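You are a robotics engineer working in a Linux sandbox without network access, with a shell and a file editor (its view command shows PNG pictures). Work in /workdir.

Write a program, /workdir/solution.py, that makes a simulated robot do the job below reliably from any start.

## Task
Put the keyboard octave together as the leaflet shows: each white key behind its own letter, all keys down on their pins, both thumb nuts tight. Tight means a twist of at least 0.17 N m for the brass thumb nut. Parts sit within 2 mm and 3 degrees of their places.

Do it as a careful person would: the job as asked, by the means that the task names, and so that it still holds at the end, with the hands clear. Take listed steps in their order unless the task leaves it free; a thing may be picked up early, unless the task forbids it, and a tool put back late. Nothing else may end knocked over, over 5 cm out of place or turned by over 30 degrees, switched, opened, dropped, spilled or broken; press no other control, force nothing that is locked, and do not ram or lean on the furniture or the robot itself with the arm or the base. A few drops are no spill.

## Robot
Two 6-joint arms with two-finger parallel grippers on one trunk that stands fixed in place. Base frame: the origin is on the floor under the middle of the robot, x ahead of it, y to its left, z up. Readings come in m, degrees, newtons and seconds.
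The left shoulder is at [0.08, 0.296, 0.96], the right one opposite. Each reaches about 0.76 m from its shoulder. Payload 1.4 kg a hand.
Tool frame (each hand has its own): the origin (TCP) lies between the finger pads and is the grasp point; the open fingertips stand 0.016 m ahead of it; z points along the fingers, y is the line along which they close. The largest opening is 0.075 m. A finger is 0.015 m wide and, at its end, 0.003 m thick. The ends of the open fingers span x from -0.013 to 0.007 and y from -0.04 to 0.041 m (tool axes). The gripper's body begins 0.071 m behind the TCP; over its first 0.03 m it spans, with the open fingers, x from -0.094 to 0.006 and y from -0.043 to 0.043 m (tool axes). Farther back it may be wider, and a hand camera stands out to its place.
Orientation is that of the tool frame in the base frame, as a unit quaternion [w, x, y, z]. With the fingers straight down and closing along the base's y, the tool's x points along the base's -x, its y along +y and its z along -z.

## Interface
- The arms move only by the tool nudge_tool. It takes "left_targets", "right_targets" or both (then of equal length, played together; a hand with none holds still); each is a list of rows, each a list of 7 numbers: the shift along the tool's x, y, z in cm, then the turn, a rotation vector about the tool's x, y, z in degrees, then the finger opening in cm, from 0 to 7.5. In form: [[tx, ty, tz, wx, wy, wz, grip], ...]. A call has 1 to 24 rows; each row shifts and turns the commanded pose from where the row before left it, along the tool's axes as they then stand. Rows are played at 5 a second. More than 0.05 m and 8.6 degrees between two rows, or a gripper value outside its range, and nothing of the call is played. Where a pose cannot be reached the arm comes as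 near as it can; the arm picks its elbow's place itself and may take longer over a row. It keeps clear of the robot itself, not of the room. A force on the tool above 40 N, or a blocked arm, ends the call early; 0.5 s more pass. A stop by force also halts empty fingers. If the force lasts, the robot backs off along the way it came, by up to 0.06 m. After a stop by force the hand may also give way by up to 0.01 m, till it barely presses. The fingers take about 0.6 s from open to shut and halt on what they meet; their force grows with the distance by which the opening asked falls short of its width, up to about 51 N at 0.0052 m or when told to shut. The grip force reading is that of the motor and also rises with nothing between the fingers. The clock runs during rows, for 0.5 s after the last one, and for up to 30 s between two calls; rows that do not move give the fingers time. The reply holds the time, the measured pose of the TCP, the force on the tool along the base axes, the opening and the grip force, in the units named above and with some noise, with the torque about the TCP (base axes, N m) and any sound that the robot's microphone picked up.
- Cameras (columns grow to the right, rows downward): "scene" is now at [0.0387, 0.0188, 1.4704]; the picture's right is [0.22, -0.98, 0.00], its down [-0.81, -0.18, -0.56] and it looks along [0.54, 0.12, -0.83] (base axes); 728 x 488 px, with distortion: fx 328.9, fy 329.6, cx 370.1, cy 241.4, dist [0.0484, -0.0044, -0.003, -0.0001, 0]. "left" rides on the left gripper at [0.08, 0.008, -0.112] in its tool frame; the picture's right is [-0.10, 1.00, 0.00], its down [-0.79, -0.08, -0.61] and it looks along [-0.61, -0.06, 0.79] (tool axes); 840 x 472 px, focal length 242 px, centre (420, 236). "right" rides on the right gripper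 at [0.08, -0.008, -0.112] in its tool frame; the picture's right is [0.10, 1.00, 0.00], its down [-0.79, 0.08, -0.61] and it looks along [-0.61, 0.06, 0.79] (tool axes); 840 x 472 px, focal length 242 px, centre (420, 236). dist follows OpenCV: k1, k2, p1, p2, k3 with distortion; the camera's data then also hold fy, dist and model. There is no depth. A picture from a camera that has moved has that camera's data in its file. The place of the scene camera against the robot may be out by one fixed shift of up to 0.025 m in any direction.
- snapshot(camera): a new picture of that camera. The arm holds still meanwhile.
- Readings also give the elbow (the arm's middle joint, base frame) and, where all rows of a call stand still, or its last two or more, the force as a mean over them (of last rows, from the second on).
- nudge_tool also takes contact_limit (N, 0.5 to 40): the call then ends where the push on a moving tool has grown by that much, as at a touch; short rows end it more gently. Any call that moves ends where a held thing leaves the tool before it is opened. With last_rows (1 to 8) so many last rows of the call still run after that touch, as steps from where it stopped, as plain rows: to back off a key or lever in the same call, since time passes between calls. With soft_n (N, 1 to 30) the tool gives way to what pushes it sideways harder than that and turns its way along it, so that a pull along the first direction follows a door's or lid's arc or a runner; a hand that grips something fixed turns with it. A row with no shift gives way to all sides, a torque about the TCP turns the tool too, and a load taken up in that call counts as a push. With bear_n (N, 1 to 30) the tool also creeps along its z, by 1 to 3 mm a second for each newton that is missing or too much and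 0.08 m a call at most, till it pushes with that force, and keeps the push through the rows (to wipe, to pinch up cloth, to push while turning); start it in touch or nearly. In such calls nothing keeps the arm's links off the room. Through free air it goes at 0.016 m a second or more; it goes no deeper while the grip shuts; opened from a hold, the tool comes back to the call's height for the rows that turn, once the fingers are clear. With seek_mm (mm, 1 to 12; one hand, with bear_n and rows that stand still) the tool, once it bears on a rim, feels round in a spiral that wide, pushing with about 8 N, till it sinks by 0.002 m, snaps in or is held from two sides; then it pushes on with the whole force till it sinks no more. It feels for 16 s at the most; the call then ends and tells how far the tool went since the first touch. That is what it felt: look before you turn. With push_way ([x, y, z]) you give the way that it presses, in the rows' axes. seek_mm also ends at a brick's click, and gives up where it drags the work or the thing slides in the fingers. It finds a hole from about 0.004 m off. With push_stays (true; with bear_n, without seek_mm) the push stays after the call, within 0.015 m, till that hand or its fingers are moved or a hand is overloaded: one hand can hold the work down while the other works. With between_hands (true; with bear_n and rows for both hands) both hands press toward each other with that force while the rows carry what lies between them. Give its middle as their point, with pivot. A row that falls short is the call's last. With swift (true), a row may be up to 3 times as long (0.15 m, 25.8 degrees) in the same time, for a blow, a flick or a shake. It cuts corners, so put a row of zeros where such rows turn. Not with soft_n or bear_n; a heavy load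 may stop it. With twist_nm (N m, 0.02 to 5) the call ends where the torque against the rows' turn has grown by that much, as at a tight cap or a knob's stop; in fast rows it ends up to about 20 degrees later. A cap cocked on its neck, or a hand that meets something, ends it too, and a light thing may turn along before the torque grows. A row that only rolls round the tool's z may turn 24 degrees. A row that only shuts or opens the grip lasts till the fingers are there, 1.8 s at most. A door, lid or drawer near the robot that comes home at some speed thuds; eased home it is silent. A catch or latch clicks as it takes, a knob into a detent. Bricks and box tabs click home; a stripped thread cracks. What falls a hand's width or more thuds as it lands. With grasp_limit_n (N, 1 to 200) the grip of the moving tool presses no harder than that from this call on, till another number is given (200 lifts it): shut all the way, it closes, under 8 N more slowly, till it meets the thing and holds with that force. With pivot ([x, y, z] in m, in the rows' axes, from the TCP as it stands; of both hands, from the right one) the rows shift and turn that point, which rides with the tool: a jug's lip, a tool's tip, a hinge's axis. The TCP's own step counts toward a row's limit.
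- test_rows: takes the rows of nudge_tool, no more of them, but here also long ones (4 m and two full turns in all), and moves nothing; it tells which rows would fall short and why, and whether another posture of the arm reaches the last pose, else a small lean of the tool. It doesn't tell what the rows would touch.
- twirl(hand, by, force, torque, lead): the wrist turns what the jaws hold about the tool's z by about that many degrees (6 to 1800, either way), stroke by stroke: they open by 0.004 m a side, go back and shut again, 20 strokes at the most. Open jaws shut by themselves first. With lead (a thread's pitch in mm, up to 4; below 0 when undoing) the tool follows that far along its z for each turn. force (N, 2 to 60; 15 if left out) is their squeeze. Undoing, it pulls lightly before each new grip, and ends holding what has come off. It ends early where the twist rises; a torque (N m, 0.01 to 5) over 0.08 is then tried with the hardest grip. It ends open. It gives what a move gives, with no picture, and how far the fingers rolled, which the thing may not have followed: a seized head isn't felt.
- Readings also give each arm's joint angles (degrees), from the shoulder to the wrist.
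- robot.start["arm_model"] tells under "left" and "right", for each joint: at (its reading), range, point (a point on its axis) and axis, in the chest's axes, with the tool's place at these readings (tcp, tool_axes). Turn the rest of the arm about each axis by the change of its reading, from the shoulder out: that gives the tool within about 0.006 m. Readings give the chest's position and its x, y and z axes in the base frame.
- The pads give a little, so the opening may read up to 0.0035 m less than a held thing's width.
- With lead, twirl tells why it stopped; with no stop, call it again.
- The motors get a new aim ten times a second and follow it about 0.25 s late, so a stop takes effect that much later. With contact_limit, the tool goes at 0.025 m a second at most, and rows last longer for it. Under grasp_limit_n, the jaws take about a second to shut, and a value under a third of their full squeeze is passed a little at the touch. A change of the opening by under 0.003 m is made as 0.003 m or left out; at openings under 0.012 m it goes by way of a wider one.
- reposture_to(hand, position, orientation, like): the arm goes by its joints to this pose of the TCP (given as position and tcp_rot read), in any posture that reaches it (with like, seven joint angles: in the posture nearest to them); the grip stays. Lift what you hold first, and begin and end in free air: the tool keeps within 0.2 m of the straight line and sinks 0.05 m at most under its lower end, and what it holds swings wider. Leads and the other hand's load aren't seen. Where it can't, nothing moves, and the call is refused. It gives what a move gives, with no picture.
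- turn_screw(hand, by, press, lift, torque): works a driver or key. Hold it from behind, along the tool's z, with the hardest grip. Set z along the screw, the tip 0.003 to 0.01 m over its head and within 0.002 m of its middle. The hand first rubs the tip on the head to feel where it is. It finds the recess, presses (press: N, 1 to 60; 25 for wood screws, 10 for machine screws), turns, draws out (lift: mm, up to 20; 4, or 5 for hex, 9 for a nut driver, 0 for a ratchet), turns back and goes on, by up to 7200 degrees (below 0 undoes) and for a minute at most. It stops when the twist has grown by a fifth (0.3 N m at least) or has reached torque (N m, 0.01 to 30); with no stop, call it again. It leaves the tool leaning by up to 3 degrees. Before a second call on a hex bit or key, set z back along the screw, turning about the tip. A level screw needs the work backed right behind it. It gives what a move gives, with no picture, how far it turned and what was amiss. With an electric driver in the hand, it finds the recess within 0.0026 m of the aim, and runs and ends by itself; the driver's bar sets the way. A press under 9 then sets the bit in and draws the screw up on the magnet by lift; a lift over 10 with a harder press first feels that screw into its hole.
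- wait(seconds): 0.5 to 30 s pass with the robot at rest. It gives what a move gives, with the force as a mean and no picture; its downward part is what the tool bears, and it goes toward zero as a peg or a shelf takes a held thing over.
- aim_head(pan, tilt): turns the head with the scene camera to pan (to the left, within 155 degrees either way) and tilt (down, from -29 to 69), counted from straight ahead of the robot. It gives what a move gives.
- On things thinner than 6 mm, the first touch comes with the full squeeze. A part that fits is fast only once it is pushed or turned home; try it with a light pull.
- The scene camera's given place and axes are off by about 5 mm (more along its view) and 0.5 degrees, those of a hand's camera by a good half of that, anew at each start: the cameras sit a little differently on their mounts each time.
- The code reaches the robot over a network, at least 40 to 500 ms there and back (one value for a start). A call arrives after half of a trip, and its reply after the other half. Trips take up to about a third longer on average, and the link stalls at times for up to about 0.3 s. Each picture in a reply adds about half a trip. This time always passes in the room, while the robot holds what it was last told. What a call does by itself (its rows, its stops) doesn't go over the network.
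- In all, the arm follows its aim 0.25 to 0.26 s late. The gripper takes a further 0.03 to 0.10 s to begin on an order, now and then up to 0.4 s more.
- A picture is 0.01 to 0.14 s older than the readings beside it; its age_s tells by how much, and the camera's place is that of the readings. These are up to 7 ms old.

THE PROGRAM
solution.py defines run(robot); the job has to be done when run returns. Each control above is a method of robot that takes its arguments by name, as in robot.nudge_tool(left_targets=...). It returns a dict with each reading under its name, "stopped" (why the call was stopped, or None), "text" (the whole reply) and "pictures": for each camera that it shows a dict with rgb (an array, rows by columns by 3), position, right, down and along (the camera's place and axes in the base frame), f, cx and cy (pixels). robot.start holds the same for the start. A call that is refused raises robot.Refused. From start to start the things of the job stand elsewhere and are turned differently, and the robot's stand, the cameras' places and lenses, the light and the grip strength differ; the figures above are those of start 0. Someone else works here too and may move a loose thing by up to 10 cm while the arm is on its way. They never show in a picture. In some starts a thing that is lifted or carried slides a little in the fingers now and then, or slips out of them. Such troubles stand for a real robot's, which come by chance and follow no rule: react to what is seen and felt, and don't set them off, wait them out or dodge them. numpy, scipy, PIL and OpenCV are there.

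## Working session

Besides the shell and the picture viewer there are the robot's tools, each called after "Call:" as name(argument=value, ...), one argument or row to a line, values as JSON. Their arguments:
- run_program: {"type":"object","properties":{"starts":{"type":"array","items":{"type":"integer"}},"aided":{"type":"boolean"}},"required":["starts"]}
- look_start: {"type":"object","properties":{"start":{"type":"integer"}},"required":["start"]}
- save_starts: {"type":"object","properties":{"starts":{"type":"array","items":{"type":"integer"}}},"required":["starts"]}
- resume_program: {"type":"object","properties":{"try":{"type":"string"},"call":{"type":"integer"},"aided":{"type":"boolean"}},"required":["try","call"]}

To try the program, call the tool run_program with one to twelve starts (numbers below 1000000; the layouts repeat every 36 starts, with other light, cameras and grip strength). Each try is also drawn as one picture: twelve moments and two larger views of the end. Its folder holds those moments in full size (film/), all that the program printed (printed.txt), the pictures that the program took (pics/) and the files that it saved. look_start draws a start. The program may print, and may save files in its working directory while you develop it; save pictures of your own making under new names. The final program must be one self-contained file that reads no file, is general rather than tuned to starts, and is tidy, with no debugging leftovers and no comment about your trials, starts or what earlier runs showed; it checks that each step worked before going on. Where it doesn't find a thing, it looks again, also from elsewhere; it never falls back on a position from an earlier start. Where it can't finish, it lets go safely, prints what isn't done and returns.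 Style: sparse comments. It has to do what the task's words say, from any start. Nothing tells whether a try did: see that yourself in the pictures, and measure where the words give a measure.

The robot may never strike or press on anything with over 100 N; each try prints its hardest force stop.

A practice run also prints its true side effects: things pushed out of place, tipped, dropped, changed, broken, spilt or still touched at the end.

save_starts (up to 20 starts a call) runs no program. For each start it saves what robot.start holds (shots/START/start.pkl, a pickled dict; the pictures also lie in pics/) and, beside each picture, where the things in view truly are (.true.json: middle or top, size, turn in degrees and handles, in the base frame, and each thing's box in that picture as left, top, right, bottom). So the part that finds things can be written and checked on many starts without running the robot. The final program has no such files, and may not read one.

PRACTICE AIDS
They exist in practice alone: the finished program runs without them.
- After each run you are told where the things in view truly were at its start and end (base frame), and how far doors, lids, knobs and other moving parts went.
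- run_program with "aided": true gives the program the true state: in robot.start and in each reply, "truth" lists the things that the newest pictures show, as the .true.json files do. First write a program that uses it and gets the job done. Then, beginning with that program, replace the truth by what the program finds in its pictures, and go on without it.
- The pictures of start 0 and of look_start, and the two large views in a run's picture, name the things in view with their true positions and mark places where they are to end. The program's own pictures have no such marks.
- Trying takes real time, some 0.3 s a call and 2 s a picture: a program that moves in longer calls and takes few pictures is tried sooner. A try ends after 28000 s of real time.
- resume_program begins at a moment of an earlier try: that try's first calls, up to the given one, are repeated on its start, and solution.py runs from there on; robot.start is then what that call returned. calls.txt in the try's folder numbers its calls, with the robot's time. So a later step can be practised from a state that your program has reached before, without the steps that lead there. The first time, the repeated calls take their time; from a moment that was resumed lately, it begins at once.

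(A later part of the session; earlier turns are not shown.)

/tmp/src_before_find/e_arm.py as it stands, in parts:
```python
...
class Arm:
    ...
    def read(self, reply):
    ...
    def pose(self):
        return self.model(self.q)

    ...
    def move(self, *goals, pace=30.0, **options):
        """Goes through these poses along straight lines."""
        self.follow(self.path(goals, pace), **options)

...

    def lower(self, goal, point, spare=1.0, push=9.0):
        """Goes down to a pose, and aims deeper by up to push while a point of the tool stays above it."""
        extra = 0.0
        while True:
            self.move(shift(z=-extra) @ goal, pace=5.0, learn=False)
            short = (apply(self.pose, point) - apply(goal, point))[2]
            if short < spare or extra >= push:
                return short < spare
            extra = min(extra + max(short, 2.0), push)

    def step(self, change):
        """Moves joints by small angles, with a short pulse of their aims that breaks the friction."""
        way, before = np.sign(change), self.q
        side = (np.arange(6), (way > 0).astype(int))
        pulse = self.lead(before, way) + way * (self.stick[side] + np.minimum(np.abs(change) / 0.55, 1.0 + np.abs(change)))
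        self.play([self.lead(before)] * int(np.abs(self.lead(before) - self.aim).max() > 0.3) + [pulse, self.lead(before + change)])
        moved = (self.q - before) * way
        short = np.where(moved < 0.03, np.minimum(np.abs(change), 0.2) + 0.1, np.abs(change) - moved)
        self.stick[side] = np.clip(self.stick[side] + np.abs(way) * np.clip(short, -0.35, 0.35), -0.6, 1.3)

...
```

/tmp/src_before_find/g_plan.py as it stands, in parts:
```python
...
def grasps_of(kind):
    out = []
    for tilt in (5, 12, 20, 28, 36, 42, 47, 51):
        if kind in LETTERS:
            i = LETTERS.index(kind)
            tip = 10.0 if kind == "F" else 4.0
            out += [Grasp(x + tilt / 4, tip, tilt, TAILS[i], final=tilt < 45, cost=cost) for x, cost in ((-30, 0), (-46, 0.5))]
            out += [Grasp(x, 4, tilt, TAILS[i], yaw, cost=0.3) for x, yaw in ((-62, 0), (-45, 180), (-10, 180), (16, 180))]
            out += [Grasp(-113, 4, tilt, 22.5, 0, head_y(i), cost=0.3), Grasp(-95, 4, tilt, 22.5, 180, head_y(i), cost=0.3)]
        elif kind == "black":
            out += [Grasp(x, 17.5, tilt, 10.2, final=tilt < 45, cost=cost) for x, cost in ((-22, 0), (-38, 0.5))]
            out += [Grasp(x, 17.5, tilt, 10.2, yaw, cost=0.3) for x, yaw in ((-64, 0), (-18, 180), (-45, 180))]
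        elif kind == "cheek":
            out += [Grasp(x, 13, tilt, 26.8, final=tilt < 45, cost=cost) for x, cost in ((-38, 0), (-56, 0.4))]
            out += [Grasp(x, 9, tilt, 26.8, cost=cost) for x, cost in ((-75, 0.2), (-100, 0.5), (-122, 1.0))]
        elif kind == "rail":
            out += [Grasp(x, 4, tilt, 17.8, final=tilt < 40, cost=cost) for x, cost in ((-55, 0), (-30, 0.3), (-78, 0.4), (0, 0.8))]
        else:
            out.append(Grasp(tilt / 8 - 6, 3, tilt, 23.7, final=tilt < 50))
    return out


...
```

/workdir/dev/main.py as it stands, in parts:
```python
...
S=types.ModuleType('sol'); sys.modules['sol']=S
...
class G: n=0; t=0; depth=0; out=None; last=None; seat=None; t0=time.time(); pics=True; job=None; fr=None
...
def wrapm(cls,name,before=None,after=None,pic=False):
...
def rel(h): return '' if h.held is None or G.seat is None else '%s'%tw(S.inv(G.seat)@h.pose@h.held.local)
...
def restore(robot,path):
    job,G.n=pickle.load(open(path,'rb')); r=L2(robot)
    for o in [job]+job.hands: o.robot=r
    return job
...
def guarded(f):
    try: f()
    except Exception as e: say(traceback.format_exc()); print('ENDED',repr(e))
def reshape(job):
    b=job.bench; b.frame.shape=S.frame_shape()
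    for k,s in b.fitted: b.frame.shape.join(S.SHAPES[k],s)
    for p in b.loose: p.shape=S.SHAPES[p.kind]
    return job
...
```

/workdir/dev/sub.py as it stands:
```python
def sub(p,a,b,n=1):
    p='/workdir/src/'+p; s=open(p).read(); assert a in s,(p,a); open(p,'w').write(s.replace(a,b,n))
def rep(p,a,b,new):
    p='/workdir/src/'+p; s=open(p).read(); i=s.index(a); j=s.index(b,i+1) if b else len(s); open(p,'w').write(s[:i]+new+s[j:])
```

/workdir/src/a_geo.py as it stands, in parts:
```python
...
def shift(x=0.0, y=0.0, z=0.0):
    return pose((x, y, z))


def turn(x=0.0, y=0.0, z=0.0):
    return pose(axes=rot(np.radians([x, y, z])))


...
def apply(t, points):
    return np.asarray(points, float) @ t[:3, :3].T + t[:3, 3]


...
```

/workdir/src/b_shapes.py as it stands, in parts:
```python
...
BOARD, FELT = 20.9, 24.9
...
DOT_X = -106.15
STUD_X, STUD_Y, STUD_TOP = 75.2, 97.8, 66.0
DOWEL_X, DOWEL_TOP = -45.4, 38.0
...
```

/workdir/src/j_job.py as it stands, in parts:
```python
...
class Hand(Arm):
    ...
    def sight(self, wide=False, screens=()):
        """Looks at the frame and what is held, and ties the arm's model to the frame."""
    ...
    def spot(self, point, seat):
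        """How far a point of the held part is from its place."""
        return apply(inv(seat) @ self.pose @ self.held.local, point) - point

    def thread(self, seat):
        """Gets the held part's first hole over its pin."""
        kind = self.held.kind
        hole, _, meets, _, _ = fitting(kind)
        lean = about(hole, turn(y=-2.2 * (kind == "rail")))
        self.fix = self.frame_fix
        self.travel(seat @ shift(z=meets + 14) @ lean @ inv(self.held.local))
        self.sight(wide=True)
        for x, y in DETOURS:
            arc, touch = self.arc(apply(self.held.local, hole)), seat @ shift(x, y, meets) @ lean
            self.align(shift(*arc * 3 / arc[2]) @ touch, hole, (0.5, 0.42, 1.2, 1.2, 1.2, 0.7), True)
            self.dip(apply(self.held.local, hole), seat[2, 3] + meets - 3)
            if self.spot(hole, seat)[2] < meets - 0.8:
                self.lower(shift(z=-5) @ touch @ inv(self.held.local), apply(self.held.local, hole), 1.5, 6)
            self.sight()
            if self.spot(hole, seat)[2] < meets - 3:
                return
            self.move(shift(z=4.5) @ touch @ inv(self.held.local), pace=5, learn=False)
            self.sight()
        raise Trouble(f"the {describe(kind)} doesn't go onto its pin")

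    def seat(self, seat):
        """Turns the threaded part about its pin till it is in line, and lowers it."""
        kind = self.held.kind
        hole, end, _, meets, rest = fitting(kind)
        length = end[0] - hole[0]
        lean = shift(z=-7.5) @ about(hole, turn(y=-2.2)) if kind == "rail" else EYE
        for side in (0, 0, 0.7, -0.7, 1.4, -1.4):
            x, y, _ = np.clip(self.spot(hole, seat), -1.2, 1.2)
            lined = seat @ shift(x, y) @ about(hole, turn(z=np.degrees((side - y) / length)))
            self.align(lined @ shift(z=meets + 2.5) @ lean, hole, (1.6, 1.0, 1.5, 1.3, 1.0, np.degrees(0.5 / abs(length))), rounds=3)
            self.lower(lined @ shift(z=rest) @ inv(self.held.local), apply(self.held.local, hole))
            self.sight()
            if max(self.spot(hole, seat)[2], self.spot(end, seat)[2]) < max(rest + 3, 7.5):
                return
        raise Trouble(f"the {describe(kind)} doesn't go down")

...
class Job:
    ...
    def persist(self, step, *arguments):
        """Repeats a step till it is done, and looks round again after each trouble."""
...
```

```bash
cd /workdir && cat dev/main.py; cat solution.py; cat dev/sub.py dev/tr.sh dev/sh.py; ls runs | tail -20; ls shots | wc -l
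```

```text
import sys,glob,types,pickle,time,os,traceback
os.environ['OMP_NUM_THREADS']='1'
sys.path.insert(0,'/workdir/dev')
S=types.ModuleType('sol'); sys.modules['sol']=S
for _f in sorted(glob.glob('/workdir/src/*.py')): exec(compile(open(_f).read(),_f,'exec'),S.__dict__)
import numpy as np, cv2
from lib0 import Log
np.set_printoptions(suppress=True,linewidth=220,precision=2)
_src=open('/workdir/dev/dv.py').read(); exec(_src[_src.index('def tw('):_src.index('def sheet(')],S.__dict__); tw=S.tw
class G: n=0; t=0; depth=0; out=None; last=None; seat=None; t0=time.time(); pics=True; job=None; fr=None
def say(*a):
    if G.out is None: G.out=open('trace.txt','a')
    print('%4d %4.0f'%(G.n,G.t),' '*G.depth,*a,file=G.out,flush=True)
class L2(Log):
    def put(s,name,kw,r):
        Log.put(s,name,kw,r); G.n+=name!='start'; G.t=r.get('t',G.t)
        if r.get('stopped'): say('STOPPED',r['stopped'])
        for line in r.get('text','').splitlines():
            if any(w in line.lower() for w in ('sound','heard','out of reach')): say('TEXT',line[:200])
_fit=S.fit
def fit(scenes,*a):
    G.last=scenes[0]
    if len(scenes[0][1])>1 or getattr(scenes[0][1][0],'shape',None) is S.SHAPES['frame']: G.fr=scenes[0]
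    return _fit(scenes,*a)
S.fit=fit
def overlay(tag):
    if G.pics and G.last:
        sc=G.last
        if tag.startswith('sight') and G.fr is not sc and G.fr[0] is sc[0]: sc=(sc[0],list(G.fr[1])+list(sc[1])[:len(sc[1])==1 and hasattr(sc[1][0],'kind')],sc[2][:1])
        e=S.Edges(*sc); e.search(1.5)
        if len(e.uv)>3: cv2.imwrite('d%04d_%s.jpg'%(G.n,tag),S.draw(e,2,flip=G.last[0].size[0]>800),[1,88])
def wrapm(cls,name,before=None,after=None,pic=False):
    f=getattr(cls,name)
    def g(self,*a,**k):
        if before: say(name,before(self,*a,**k))
        G.depth+=1; n=G.n
        try: r=f(self,*a,**k)
        except Exception as e:
            G.depth-=1; say(name,'RAISED',repr(e))
            if pic: overlay(name+'X')
            raise
        G.depth-=1
        if after:
            x=after(self,r,*a,**k)
            if x is not None: say(name+'=',x)
        if pic: overlay(name)
        return r
    setattr(cls,name,g)
def rel(h): return '' if h.held is None or G.seat is None else '%s'%tw(S.inv(G.seat)@h.pose@h.held.local)
def P(p): return '%s(%d,%d,%d)%.2f'%(p.kind,*p.middle[:2],S.heading(p.world),p.merit)
def setseat(h,seat): G.seat=seat; return h.held.kind
def setfix(h,*a): G.fix=h.fix; return ''
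H,J=S.Hand,S.Job
wrapm(J,'survey',None,lambda j,r:'frame %s %.2f '%(tw(j.bench.frame.world)[[0,1,5]],j.bench.frame.score)+' '.join(map(P,j.bench.loose))+' missing %s'%j.bench.missing())
wrapm(J,'carry',lambda j,part,leg,seat:'%s %s cost %.1f tilt %d at %s -> %s'%(P(part),leg[1].name,leg[0],leg[2].tilt,S.apply(leg[2].pose,S.TIP).round(),None if leg[4] is None else tw(leg[4])[[0,1,5]].round()),lambda j,r,*a:'%s real %.0f'%(r,time.time()-G.t0))
wrapm(H,'calibrate',None,lambda h,r:'%s off %s base %s'%(h.name,h.offsets,tw(h.base)))
wrapm(H,'locate',None,lambda h,r,part,reach:'%.2f/%d fix %s yaw %.1f'%(G.last[1][0].score,G.last[1][0].seen,h.fix[:3,3],S.heading(part.world)),True)
wrapm(H,'pick',None,lambda h,r,*a:r and 'open %.1f score %.2f in hand %s'%(h.opening,h.held.score,tw(h.grasp.pose@h.held.local)),True)
wrapm(H,'thread',setseat)
wrapm(H,'seat',lambda h,*s:'')
wrapm(H,'sight',None,lambda h,r,*a,**k:'%s fr %.2f'%(rel(h),h.bench.frame.score)+('' if h.held is None else ' held %.2f %s'%(h.held.score,tw(h.grasp.pose@h.held.local)[[0,2,4]])),True)
for m in("dip","lower"): wrapm(S.Arm,m,None,lambda h,r,*a,**k:'%s %s'%(r,rel(h)) if h.held is not None else None)
wrapm(H,'inspect',None,lambda h,r,*a:'%s %.2f'%(tw(r),G.last[1][0].score),True)
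for m in('press','drag','pull_frame','set_down'): wrapm(H,m,lambda h,*a:h.name)
wrapm(S.Arm,'haul',lambda h,g:'open %.1f'%h.opening,lambda h,r,g:tw(S.inv(g)@h.pose))
def save(job):
    r=job.robot
    for o in [job]+job.hands: o.robot=None
    keep=[h.reply for h in job.hands]
    for h in job.hands: h.reply={k:v for k,v in h.reply.items() if k!='pictures'}
    pickle.dump((job,G.n),open('ck%04d.pkl'%G.n,'wb'))
    for o in [job]+job.hands: o.robot=r
    say('checkpoint',G.n,len(job.bench.todo))
def restore(robot,path):
    job,G.n=pickle.load(open(path,'rb')); r=L2(robot)
    for o in [job]+job.hands: o.robot=r
    return job
_p=J.persist
def persist(self,*a): _p(self,*a); save(self)
J.persist=persist
def guarded(f):
    try: f()
    except Exception as e: say(traceback.format_exc()); print('ENDED',repr(e))
def reshape(job):
    b=job.bench; b.frame.shape=S.frame_shape()
    for k,s in b.fitted: b.frame.shape.join(S.SHAPES[k],s)
    for p in b.loose: p.shape=S.SHAPES[p.kind]
    return job
_c=S.Arm.call
def call(self,*a,**k):
    if G.n>G.limit: raise SystemError('call limit')
    return _c(self,*a,**k)
S.Arm.call=call; G.limit=1e9
def record(name):
    f=getattr(H,name)
    def g(self,*a,**k):
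        try: return f(self,*a,**k)
        finally:
            b=self.bench
            pickle.dump(dict(n=G.n,what=name,tool=self.pose,mount=self.mount,open=self.opening,frame=b.frame.world,fitted=list(b.fitted),loose=[(q.kind,q.world) for q in b.loose],
                held=None if self.held is None else (self.held.kind,self.held.local),grasp=self.grasp and self.grasp.pose,width=self.grasp and self.grasp.width,hand=self.name,seat=G.seat,score=(b.frame.score,self.held and self.held.score)),open('views.pkl','ab'))
    setattr(H,name,g)
for _n in('sight','locate','pick'): record(_n)
def views(run,base=0):
    from lib0 import load
    d=glob.glob('/workdir/runs/%03d_*'%run)[0]; L=load(run); f=open(d+'/views.pkl','rb'); out=[]
    while 1:
        try: o=pickle.load(f)
        except EOFError: return out
        ps=list(L[o['n']-base][2]['pictures'].values()) if o['n']-base<len(L) else []
        if ps and ps[0]['file']: o['p']=ps[0]; out.append(o)
def scene_of(o):
    tool=S.Node(o['tool']); v=S.View(dict(o['p'],rgb=cv2.imread(o['p']['file'])[:,:,::-1].copy()),S.Node(o['mount'],parent=tool))
    fr=S.Part('frame',o['frame']); fr.shape=S.frame_shape()
    for k,s in o['fitted']: fr.shape.join(S.SHAPES[k],s)
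    return v,tool,S.Node(S.EYE,S.hand_shape(o['open']),tool,margin=1.5),fr
exec(open('/workdir/dev/main.py').read())
def run(robot):
    job=reshape(restore(robot,'/workdir/runs/018_start0/ck0580.pkl')); G.limit=580+120
    h=job.hands[0]; seat=G.seat=job.seat; sh=S.shift
    def go(x,y,z):
        h.move(seat@sh(x,y,z)@S.inv(h.held.local),pace=4,learn=False); say('goal',x,y,z,rel(h),h.force); h.sight()
    def work():
        for x,y in ((3,0),(-3,0),(0,0),(0,3),(0,-3),(0,0)): go(x,y,38)
        for x,y in ((0,0),(0.8,0),(-0.8,0),(0,0.8),(0,-0.8)):
            go(x,y,37); h.settle(seat@sh(x,y,37)@S.inv(h.held.local),h.held.local[:3,3],(.4,.4,1,1,1,.6),tries=5); h.sight()
            h.dip(h.held.local[:3,3],seat[2,3]+30); h.sight()
            if h.spot((0,0,0),seat)[2]<32: break
    guarded(work)
def sub(p,a,b,n=1):
    p='/workdir/src/'+p; s=open(p).read(); assert a in s,(p,a); open(p,'w').write(s.replace(a,b,n))
def rep(p,a,b,new):
    p='/workdir/src/'+p; s=open(p).read(); i=s.index(a); j=s.index(b,i+1) if b else len(s); open(p,'w').write(s[:i]+new+s[j:])
#!/bin/bash
# summary of a run's trace
grep -v '^  File\|^    [a-z~ ^]\|settle=\|sight=\|locate=\|checkpoint\|thread [a-zA-Z]*$\|seat $\|lower= True\|dip= True' /workdir/runs/$(printf %03d $1)_*/trace.txt | sed 's/  */ /g; s/\[ /[/g' | cut -c1-${2:-150}
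import sys,glob,cv2,numpy as np
exec(open('/workdir/dev/dv.py').read())
d=glob.glob('/workdir/runs/%03d_*'%int(sys.argv[1]))[0]; sc=float(sys.argv[2]); ims=[]
for a in sys.argv[3:]:
    for f in sorted(glob.glob(d+'/'+a)):
        if f.endswith('json'): continue
        im=cv2.imread(f)
        if '/pics/' in f and 'scene' not in f: im=im[::-1,::-1].copy()
        im=cv2.resize(im,None,fx=sc,fy=sc,interpolation=cv2.INTER_AREA if sc<1 else cv2.INTER_CUBIC); cv2.putText(im,os.path.basename(f)[:-4],(4,14),0,.5,(255,0,255),1); ims.append(im)
sheet(ims)
003_start4
004_start5
005_start5
006_start5
007_start5
008_start5
009_start5
010_start5
011_start5
012_start0
013_start0
014_start0
015_start0
016_start0
017_start0
018_start0
019_start0
38
```

View /workdir/start0/pics/000_scene.png

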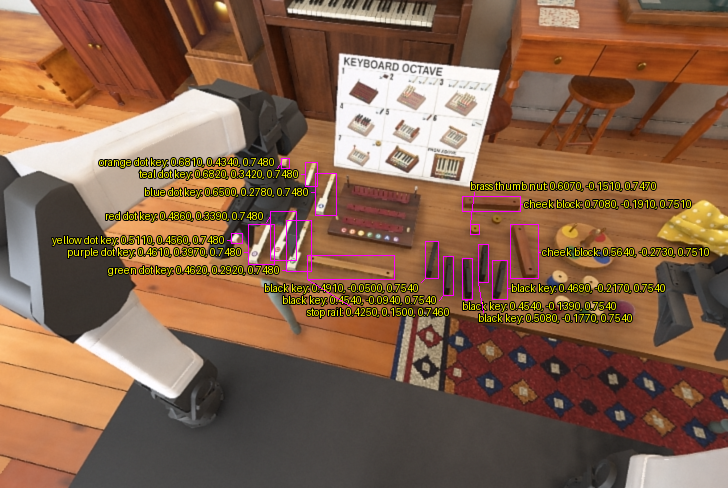

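```bash
cd /workdir && cat runs/019_start0/trace.txt | cut -c1-190 | tail -60; ls runs/018_start0 | head -50 | tr '\n' ' '; cat dev/lib0.py | head -60
```

```text
 581  888  goal 3 0 38 [ 0.34 -0.01 36.49  0.05  0.71 -0.13] [-2.3  0.1 -1.1]
 582  888  sight= [ 0.86 -0.14 35.52  0.11 -0.64 -0.18] fr 0.91 held 0.81 [-5.52  1.65 -0.94]
 583  891  goal -3 0 38 [-0.98 -0.15 40.94  0.09 -0.57 -0.14] [-1.5  0.4 -1.2]
 584  891  sight= [-0.87  0.13 41.68  0.04 -1.09 -0.18] fr 0.90 held 0.96 [-5.76  1.99 -1.39]
 585  893  goal 0 0 38 [-0.4   0.46 36.8   0.21  0.12 -0.1 ] [-0.3  0.3 -1.3]
 586  893  sight= [-1.    0.24 36.48  0.28  0.37 -0.26] fr 0.89 held 0.99 [-5.93  1.81 -1.24]
 587  894  goal 0 3 38 [ 0.48  2.44 40.88  0.06 -0.12 -0.06] [-0.1 -0.1 -0.3]
 588  894  sight= [ 0.54  1.68 41.35  0.   -0.35 -0.02] fr 0.87 held 0.97 [-5.71  2.13 -1.51]
 589  897  goal 0 -3 38 [-0.71 -1.79 36.41  0.06  0.18 -0.03] [-2.7  0.9 -1.7]
 590  897  sight= [-0.89 -0.17 35.83  0.19  0.63  0.02] fr 0.91 held 0.97 [-6.26  1.89 -0.98]
 591  898  goal 0 0 38 [ 0.06  1.   40.1   0.17  0.09  0.13] [ 0.3 -0.6  0. ]
 592  898  sight= [-1.71 -0.19 40.76  0.12  1.09  0.11] fr 0.91 held 0.85 [-7.8   2.54 -0.04]
 593  900  goal 0 0 37 [-1.13 -0.2  37.43  0.06  0.42  0.12] [ 0.4 -0.8 -0.9]
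 594  900  sight= [-3.28 -0.2  38.28  0.03  1.32  0.13] fr 0.90 held 0.87 [-9.72  3.27  0.81]
 600  907  sight= [-4.57  0.57 36.96  0.28  2.17  0.21] fr 0.88 held 0.76 [-11.04   3.76   1.55]
 601  909  dip= True [-6.33  0.97 30.43  0.37  2.84  0.22]
 602  909  sight= [-5.06  1.05 30.2   0.39  2.15  0.29] fr 0.89 held 0.69 [-10.08   3.49   0.92]
calls.txt ck0452.pkl ck0494.pkl ck0535.pkl ck0580.pkl d0391_locate.jpg d0393_locate.jpg d0398_pick.jpg d0400_sight.jpg d0409_sight.jpg d0417_sight.jpg d0428_sight.jpg d0432_sight.jpg d0438_sight.jpg d0441_sight.jpg d0446_inspect.jpg d0446_sight.jpg d0452_inspect.jpg d0452_sight.jpg d0457_locate.jpg d0459_locate.jpg d0466_pick.jpg d0468_sight.jpg d0472_sight.jpg d0483_sight.jpg d0487_sight.jpg d0489_sight.jpg d0494_inspect.jpg d0494_sight.jpg d0498_locate.jpg d0500_locate.jpg d0504_pick.jpg d0506_sight.jpg d0515_sight.jpg d0521_sight.jpg d0524_sight.jpg d0529_inspect.jpg d0529_sight.jpg d0535_inspect.jpg d0535_sight.jpg d0537_locate.jpg d0539_locate.jpg d0546_pick.jpg d0558_locate.jpg d0560_locate.jpg d0564_pick.jpg d0566_sight.jpg d0571_sight.jpg d0575_sight.jpg d0577_sight.jpg import numpy as np, time, pickle, os
from scipy.spatial.transform import Rotation as Rot
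def q2R(q): return Rot.from_quat([q[1],q[2],q[3],q[0]]).as_matrix()
def R2q(R):
    q=Rot.from_matrix(R).as_quat(); return [q[3],q[0],q[1],q[2]]
def rv(v): return Rot.from_rotvec(v).as_matrix()
def logR(R): return Rot.from_matrix(R).as_rotvec()
def Rz(a): return rv([0,0,np.radians(a)])
def Ry(a): return rv([0,np.radians(a),0])
def Rx(a): return rv([np.radians(a),0,0])
DOWN=np.diag([-1.,1,-1])
def ori(yaw,tilt): return Rz(yaw)@Ry(-tilt)@DOWN
J=[0,1,3,4,5,6]
class Kin:
    def __init__(s,m,chest):
        s.at=np.array(m['at'])[J]; s.rng=np.array(m['range'])[J]
        s.pt=np.array(m['point'])[J]+chest; s.ax=np.array(m['axis'],float)[J]; s.ax/=np.linalg.norm(s.ax,axis=1)[:,None]
        s.tcp=np.array(m['tcp'])+chest
        u,_,vt=np.linalg.svd(np.array(m['tool_axes']).T); s.R=u@vt
    def fk(s,q,jac=False):
        R=np.eye(3);t=np.zeros(3);A=[];P=[]
        for i in range(6):
            A.append(R@s.ax[i]);P.append(R@s.pt[i]+t)
            r=rv(s.ax[i]*np.radians(q[i]-s.at[i])); t=t+R@(s.pt[i]-r@s.pt[i]); R=R@r
        p=R@s.tcp+t
        if jac:
            A=np.array(A);P=np.array(P)
            return p,R@s.R,np.vstack([np.cross(A,p-P).T,A.T])
        return p,R@s.R
    def ik(s,p,R,q0=None):
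        q=np.array(s.at if q0 is None else q0,float)
        for i in range(60):
            pp,RR,Jm=s.fk(q,True)
            e=np.r_[p-pp,0.2*logR(R@RR.T)]; Jm[3:]*=0.2
            if np.linalg.norm(e)<1e-5: break
            d=np.linalg.solve(Jm.T@Jm+1e-5*np.eye(6),Jm.T@e); d*=min(1,0.4/np.abs(d).max())
            q=np.clip(q+np.degrees(d),s.rng[:,0],s.rng[:,1])
        return q,np.linalg.norm(e)
class Arm:
    def __init__(s,robot,h):
        s.r=robot;s.h=h;st=robot.start
        s.kin=Kin(st['arm_model'][h],np.array(st['chest position'])) if 'arm_model' in st else None
        s.read(st); s.cp=s.p.copy(); s.cR=s.R.copy(); s.g=s.open*100
    def read(s,r):
        h=s.h; s.last=r
        s.p=np.array(r[h+'_position']); s.R=q2R(r[h+'_tcp_rot']); s.open=r[h+'_opening']; s.f=np.array(r[h+'_force']); s.q=np.array(r[h+'_joint angles'])[J]
    def rows(s,p,R,g=None,step=0.03,astep=7,n=None):
        if g is not None: s.g=g
        g=min(7.5,s.g)
        w=logR(s.cR.T@R); d=p-s.cp
        if n is None: n=int(max(1,np.ceil(np.linalg.norm(d)/step),np.ceil(np.degrees(np.linalg.norm(w))/astep)))
        out=[]
        for i in range(n):
            out.append([*(100*s.cR.T@d/n),*np.degrees(w/n),g]); s.cR=s.cR@rv(w/n)
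        s.cp=np.array(p,float); s.cR=R.copy()
        return [[float(x) for x in r] for r in out]
    def go(s,p,R,g=None,step=0.03,still=0,n=None,**kw):
        rows=s.rows(np.array(p,float),R,g,step,n=n)+[[0,0,0,0,0,0,float(min(7.5,s.g))]]*still
        for i in range(0,len(rows),24):
            t=time.time()
```

```bash
cd /workdir && sed -n '/ 535 /,$p' runs/018_start0/trace.txt | cut -c1-170 | head -70; python3 - <<'E'
import json,glob
f=sorted(glob.glob('/workdir/shots/0/*true.json')+glob.glob('/workdir/shots/0/pics/*true.json'))
print(f)
print(open(f[0]).read()[:2500])
E
```

```text
 535  814    sight=  fr 0.96
 535  814   inspect= [-0.24  0.07  0.53  0.01  0.32  0.27] 0.92
 535  814  carry= True real 241
 535  814  checkpoint 535 5
 535  814  carry cheek(569,-265,10)0.38 right cost 5.2 tilt 20 at [-38.   0.  13.] -> [388. -44.  90.]
 537  818    locate= 0.97/114 fix [1.02 1.52 1.11] yaw 10.7
 539  820    locate= 0.98/129 fix [-0.07  1.4   1.61] yaw 10.6
 546  829   pick= open 25.8 score 0.93 in hand [ 0.25  0.09  0.63 -0.04 -0.07  0.21]
 546  829   set_down right
 553  843  carry= False real 264
 553  843  carry cheek(386,-105,89)0.00 left cost 0.6 tilt 28 at [-38.   0.  13.] -> None
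 558  859    locate= 0.90/124 fix [-1.53  9.21 -2.44] yaw -90.6
 560  861    locate= 0.86/127 fix [-0.25 11.15 -2.83] yaw -90.7
 564  868   pick= open 25.8 score 0.88 in hand [-1.71 -0.12  0.06 -0.   -0.41 -0.34]
 564  868   thread cheek
 566  873    sight= [-2.69  0.27 57.49 -0.09  1.19  0.  ] fr 0.91 held 0.83 [-3.24  0.63  0.39]
 571  878    sight= [-0.04 -1.17 48.02 -0.27 -0.57 -0.33] fr 0.92 held 0.83 [-3.86  1.02 -0.65]
 575  882    sight= [ 0.29  0.36 49.08 -0.1  -0.44  0.35] fr 0.91 held 0.88 [-5.03  1.32 -0.14]
 577  883    sight= [ 0.61 -0.2  48.94 -0.11 -0.53 -0.13] fr 0.90 held 0.88 [-5.22  1.37 -0.16]
 578  885    dip= True [-0.61 -0.42 42.07  0.08  0.08 -0.16]
 579  887    lower= True [-0.53 -0.62 41.08  0.08  0.11 -0.17]
 580  887    sight= [-1.17  0.09 41.67  0.03  0.72 -0.11] fr 0.89 held 0.84 [-6.01  2.06  0.41]
 580  887   seat 
 588  897    sight= [ 1.1  -0.33 33.6   0.27 -2.35 -0.16] fr 0.91 held 0.81 [-4.8   2.05 -1.74]
 596  907    sight= [ 0.44 -0.13 33.95  0.39 -1.04  0.12] fr 0.90 held 0.91 [-5.42  2.47 -2.15]
 604  916    sight= [-0.16 -0.08 34.31  0.59 -1.13  0.17] fr 0.90 held 0.96 [-6.    2.78 -2.36]
 606  922    lower= False [ 0.28  1.76 32.1   0.46 -1.07  0.38]
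 607  922    sight= [-0.34 -0.05 34.35  0.61 -1.66  0.18] fr 0.89 held 0.93 [-6.    3.13 -2.85]
 615  933    sight= [-0.19 -0.12 34.38  0.39 -0.56 -0.01] fr 0.89 held 0.97 [-5.95  3.19 -2.96]
 623  942    sight= [-0.11 -0.15 34.22  0.65 -0.67  0.03] fr 0.91 held 0.95 [-5.86  3.18 -3.06]
 631  952    sight= [-0.11 -0.14 34.21  0.45 -0.78 -0.01] fr 0.92 held 0.97 [-5.83  3.21 -3.13]
 633  958    lower= False [ 0.05  0.08 32.8   0.4  -0.76 -0.06]
 634  958    sight= [-0.14 -0.11 34.23  0.43 -0.81 -0.05] fr 0.89 held 0.96 [-5.88  3.24 -3.13]
 642  967    sight= [-0.13 -0.08 34.3   0.22 -0.65 -0.33] fr 0.89 held 0.98 [-5.77  3.23 -3.26]
 650  976    sight= [-0.02 -0.18 34.26  0.27 -0.69 -0.32] fr 0.89 held 0.99 [-5.71  3.25 -3.34]
 658  985    sight= [-0.01 -0.1  34.29  0.24 -0.64 -0.33] fr 0.89 held 0.99 [-5.7   3.3  -3.38]
 660  991    lower= False [-0.22  0.51 32.48  0.24 -0.63 -0.29]
 661  991    sight= [-0.08 -0.1  34.26  0.25 -0.79 -0.32] fr 0.88 held 0.98 [-5.74  3.32 -3.41]
 669 1001    sight= [-0.18 -0.11 34.37 -0.06 -0.53  0.26] fr 0.88 held 0.97 [-5.84  3.39 -3.38]
 677 1010    sight= [-0.13 -0.26 34.36  0.07 -0.58  0.33] fr 0.90 held 0.98 [-5.82  3.42 -3.44]
 685 1020    sight= [-0.19 -0.1  34.4   0.05 -0.45  0.21] fr 0.89 held 0.96 [-5.87  3.47 -3.44]
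 687 1026    lower= False [-0.09 -0.17 32.7   0.09 -0.61  0.22]
 688 1026    sight= [-0.09 -0.11 34.3   0.08 -1.23  0.32] fr 0.89 held 0.97 [-5.63  3.63 -3.97]
 688 1026   seat RAISED SystemError('call limit')
 688 1026  carry RAISED SystemError('call limit')
 688 1026  Traceback (most recent call last):
  File "<string>", line 82, in guarded
  File "solution.py", line 5, in work
    while job.bench.todo[0][1]!='nut': job.persist(job.fit_next)
                                       ~~~~~~~~~~~^^^^^^^^^^^^^^
  File "<string>", line 79, in persist
  File "/workdir/src/j_job.py", line 466, in persist
    if step(*arguments):
       ~~~~^^^^^^^^^^^^
  File "/workdir/src/j_job.py", line 419, in fit_next
    return self.carry(*min(legs, key=lambda item: item[1][0]), seat)
           ~~~~~~~~~~^^^^^^^^^^^^^^^^^^^^^^^^^^^^^^^^^^^^^^^^^^^^^^^
  File "<string>", line 37, in g
  File "/workdir/src/j_job.py", line 401, in carry
    hand.insert(seat)
    ~~~~~~~~~~~^^^^^^
  File "/workdir/src/j_job.py", line 299, in insert
    self.seat(seat)
    ~~~~~~~~~^^^^^^
  File "<string>", line 37, in g
  File "/workdir/src/j_job.py", line 269, in seat
    self.align(lined @ shift(z=meets + 2.5) @ lean, hole, (1.6, 1.0, 1.5, 1.3, 1.0, np.degrees(0.5 / abs(length))), rounds=3)
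    ~~~~~~~~~~^^^^^^^^^^^^^^^^^^^^^^^^^^^^^^^^^^^^^^^^^^^^^^^^^^^^^^^^^^^^^^^^^^^^^^^^^^^^^^^^^^^^^^^^^^^^^^^^^^^^^^^^^^^^^^^
  File "/workdir/src/j_job.py", line 231, in align
    self.move(goal, pace=6, learn=False)
['/workdir/shots/0/pics/000_left.true.json', '/workdir/shots/0/pics/000_right.true.json', '/workdir/shots/0/pics/000_scene.true.json']
{"time_s": 0.0, "things": [{"name": "red dot key", "centre": [0.486, 0.339, 0.748], "size": [0.022, 0.15, 0.016], "yaw": -93.0, "tilt": 0, "foot_top_z": [0.74, 0.756], "box": [465, 182, 484, 258]}, {"name": "orange dot key", "centre": [0.681, 0.434, 0.748], "size": [0.022, 0.15, 0.016], "yaw": -81.0, "tilt": 0, "foot_top_z": [0.74, 0.756]}, {"name": "yellow dot key", "centre": [0.511, 0.456, 0.748], "size": [0.022, 0.15, 0.016], "yaw": -101.0, "tilt": 0, "foot_top_z": [0.74, 0.756], "box": [522, 188, 561, 243]}, {"name": "green dot key", "centre": [0.462, 0.292, 0.748], "size": [0.023, 0.15, 0.016], "yaw": -90.0, "tilt": 0, "foot_top_z": [0.74, 0.756], "box": [434, 171, 452, 251]}, {"name": "teal dot key", "centre": [0.682, 0.342, 0.748], "size": [0.022, 0.15, 0.016], "yaw": -85.0, "tilt": 0, "foot_top_z": [0.74, 0.756], "box": [461, 268, 474, 316]}, {"name": "blue dot key", "centre": [0.65, 0.278, 0.748], "size": [0.022, 0.15, 0.016], "yaw": -89.0, "tilt": 0, "foot_top_z": [0.74, 0.756], "box": [431, 260, 445, 311]}, {"name": "purple dot key", "centre": [0.461, 0.397, 0.748], "size": [0.023, 0.15, 0.016], "yaw": -87.0, "tilt": 0, "foot_top_z": [0.74, 0.756], "box": [497, 163, 518, 224]}, {"name": "black key", "centre": [0.491, -0.05, 0.754], "size": [0.012, 0.103, 0.028], "yaw": -94.0, "tilt": 0, "foot_top_z": [0.74, 0.768], "box": [233, 223, 271, 272]}, {"name": "black key", "centre": [0.454, -0.094, 0.754], "size": [0.012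, 0.103, 0.028], "yaw": -89.0, "tilt": 0, "foot_top_z": [0.74, 0.768], "box": [189, 207, 241, 260]}, {"name": "black key", "centre": [0.454, -0.139, 0.754], "size": [0.012, 0.103, 0.028], "yaw": -84.0, "tilt": 0, "foot_top_z": [0.74, 0.768], "box": [158, 210, 220, 263]}, {"name": "black key", "centre": [0.508, -0.177, 0.754], "size": [0.012, 0.103, 0.028], "yaw": -93.0, "tilt": 0, "foot_top_z": [0.74, 0.768], "box": [164, 239, 214, 285]}, {"name": "black key", "centre": [0.469, -0.217, 0.754], "size": [0.012, 0.103, 0.028], "yaw": -99.0, "tilt": 0, "foot_top_z": [0.74, 0.768], "box": [124, 223, 178, 273]}, {"name": "cheek block", "centre": [0.708, -0.191, 0.751], "size": [0.027, 0.15, 0.022], "yaw": 8.0, "tilt": 0, "foot_top_z": [0.74, 0.761], "box": [207, 317, 246, 337]}, {"name": "cheek block", "centre": [0.564, -0.273, 0.751], "size": [0.027, 0.15, 0.022], "yaw": -80.0, "tilt": 0, "foot_top_z": [0.74, 0.761], "box": [114, 257, 202, 315]}, {"name": "stop rail", "centre": [0.425, 0.15, 0.746], "size": [0.222, 0.018, 0.012], "yaw": -90.
```

```bash
cd /workdir && cp -r src /tmp/src_ctx_start && python3 - <<'E'
exec(open('dev/sub.py').read())
rep('e_arm.py','    def lower(self','    def step(self','''    def lower(self, goal, point, spare=1.0):
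        """Goes down to a pose. Where a point of the tool stays above it, it aims deeper and then sweeps from side to side."""
        above = lambda: (apply(self.pose, point) - apply(goal, point))[2]
        self.move(goal, pace=5.0, learn=False)
        if spare < above() < 5:
            self.move(shift(z=-above() - 1.5) @ goal, pace=5.0, learn=False)
        for angle in (90, 0, 45, 135):
            if above() > 3:
                self.sweep(shift(z=above() - 6) @ goal, angle)
        return above() < 3

    def sweep(self, goal, angle, size=2.0):
        side = turn(z=angle)[:3, 0] * size
        self.move(shift(*side) @ goal, shift(*-side) @ goal, goal, pace=1.6, learn=False)

''')
sub('j_job.py',"apply(self.held.local, hole), 1.5, 6)","apply(self.held.local, hole), 1.5)")
sub('j_job.py','''        for side in (0, 0, 0.7, -0.7, 1.4, -1.4):
            x, y, _ = np.clip(self.spot(hole, seat), -1.2, 1.2)
''','''        for side in (0, 0, 0.7, -0.7, 1.4, -1.4):
            if kind == "cheek" and self.spot(hole, seat)[2] > SHANK_TOP - BOARD - 3:
                self.lower(seat @ shift(z=SHANK_TOP - BOARD - 6) @ inv(self.held.local), apply(self.held.local, hole), 2)
                self.sight()
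                if self.spot(hole, seat)[2] > SHANK_TOP - BOARD - 3:
                    continue
            x, y, _ = np.clip(self.spot(hole, seat), -1.2, 1.2)
''')
sub('b_shapes.py',"STUD_X, STUD_Y, STUD_TOP = 75.2, 97.8, 66.0","STUD_X, STUD_Y, STUD_TOP, SHANK_TOP = 75.2, 97.8, 66.0, 55.2")
sub('g_plan.py',"for x, cost in ((-38, 0), (-56, 0.4))]","for x, cost in ((-26, 0), (-42, 0.5))]")
E
cat >> dev/main.py <<'E'
wrapm(S.Arm,'sweep',None,lambda h,r,g,a,*k:'%d %s'%(a,rel(h)))
E
cat > solution.py <<'E'
exec(open('/workdir/dev/main.py').read())
def run(robot):
    job=reshape(restore(robot,'/workdir/runs/018_start0/ck0535.pkl')); G.limit=535+330
    def work():
        while job.bench.todo[0][1]!='nut': job.persist(job.fit_next)
    guarded(work)
E
```

```text
(no output)
```

Call:
resume_program(
  try="018_start0",
  call=535,
)

```text
start 0: the program ran to its end; ended at 1346 s after 313 calls; force stops 0; side effects: none; picture: runs/020_start0/film.png
truly, at the start (base frame, m): red dot key middle [0.486, 0.339, 0.748], turned -93.0 degrees; orange dot key middle [0.681, 0.434, 0.748], turned -81.0 degrees; yellow dot key middle [0.511, 0.456, 0.748], turned -101.0 degrees; green dot key middle [0.462, 0.292, 0.748], turned -90.0 degrees; teal dot key middle [0.682, 0.342, 0.748], turned -85.0 degrees; blue dot key middle [0.65, 0.278, 0.748], turned -89.0 degrees; purple dot key middle [0.461, 0.397, 0.748], turned -87.0 degrees; black key middle [0.491, -0.05, 0.754], turned -94.0 degrees; black key middle [0.454, -0.094, 0.754], turned -89.0 degrees; black key middle [0.454, -0.139, 0.754], turned -84.0 degrees; black key middle [0.508, -0.177, 0.754], turned -93.0 degrees; black key middle [0.469, -0.217, 0.754], turned -99.0 degrees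; cheek block middle [0.708, -0.191, 0.751], turned 8.0 degrees; cheek block middle [0.564, -0.273, 0.751], turned -80.0 degrees; stop rail middle [0.425, 0.15, 0.746], turned -90.0 degrees; brass thumb nut middle [0.607, -0.151, 0.747], turned -90.0 degrees
truly, at the end (base frame, m): red dot key middle [0.469, 0.192, 0.773], turned -92.0 degrees; orange dot key middle [0.468, 0.169, 0.773], turned -92.0 degrees; yellow dot key middle [0.467, 0.145, 0.773], turned -92.0 degrees; green dot key middle [0.467, 0.122, 0.773], turned -92.0 degrees; teal dot key middle [0.466, 0.098, 0.773], turned -92.0 degrees; blue dot key middle [0.465, 0.075, 0.773], turned -92.0 degrees; purple dot key middle [0.464, 0.051, 0.773], turned -92.0 degrees; black key middle [0.49, 0.086, 0.779], turned -92.0 degrees; black key middle [0.492, 0.183, 0.779], turned -92.0 degrees; black key middle [0.492, 0.153, 0.779], turned -91.0 degrees; black key middle [0.489, 0.059, 0.779], turned -92.0 degrees; black key middle [0.491, 0.112, 0.779], turned -92.0 degrees; cheek block middle [0.475, 0.22, 0.772], turned -92.0 degrees; cheek block middle [0.381, -0.121, 0.751], turned -1.0 degrees; stop rail middle [0.62, -0.082, 0.746], turned -150.0 degrees; brass thumb nut middle [0.607, -0.151, 0.747], turned -90.0 degrees
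Looking again: the cheek block doesn't go down.
Looking again: no cheek block is to be seen.
Looking again: no cheek block is to be seen.
Looking again: no cheek block is to be seen.
Looking again: no cheek block is to be seen.
Looking again: no cheek block is to be seen.
ENDED Mislaid('no cheek block is to be seen')
```

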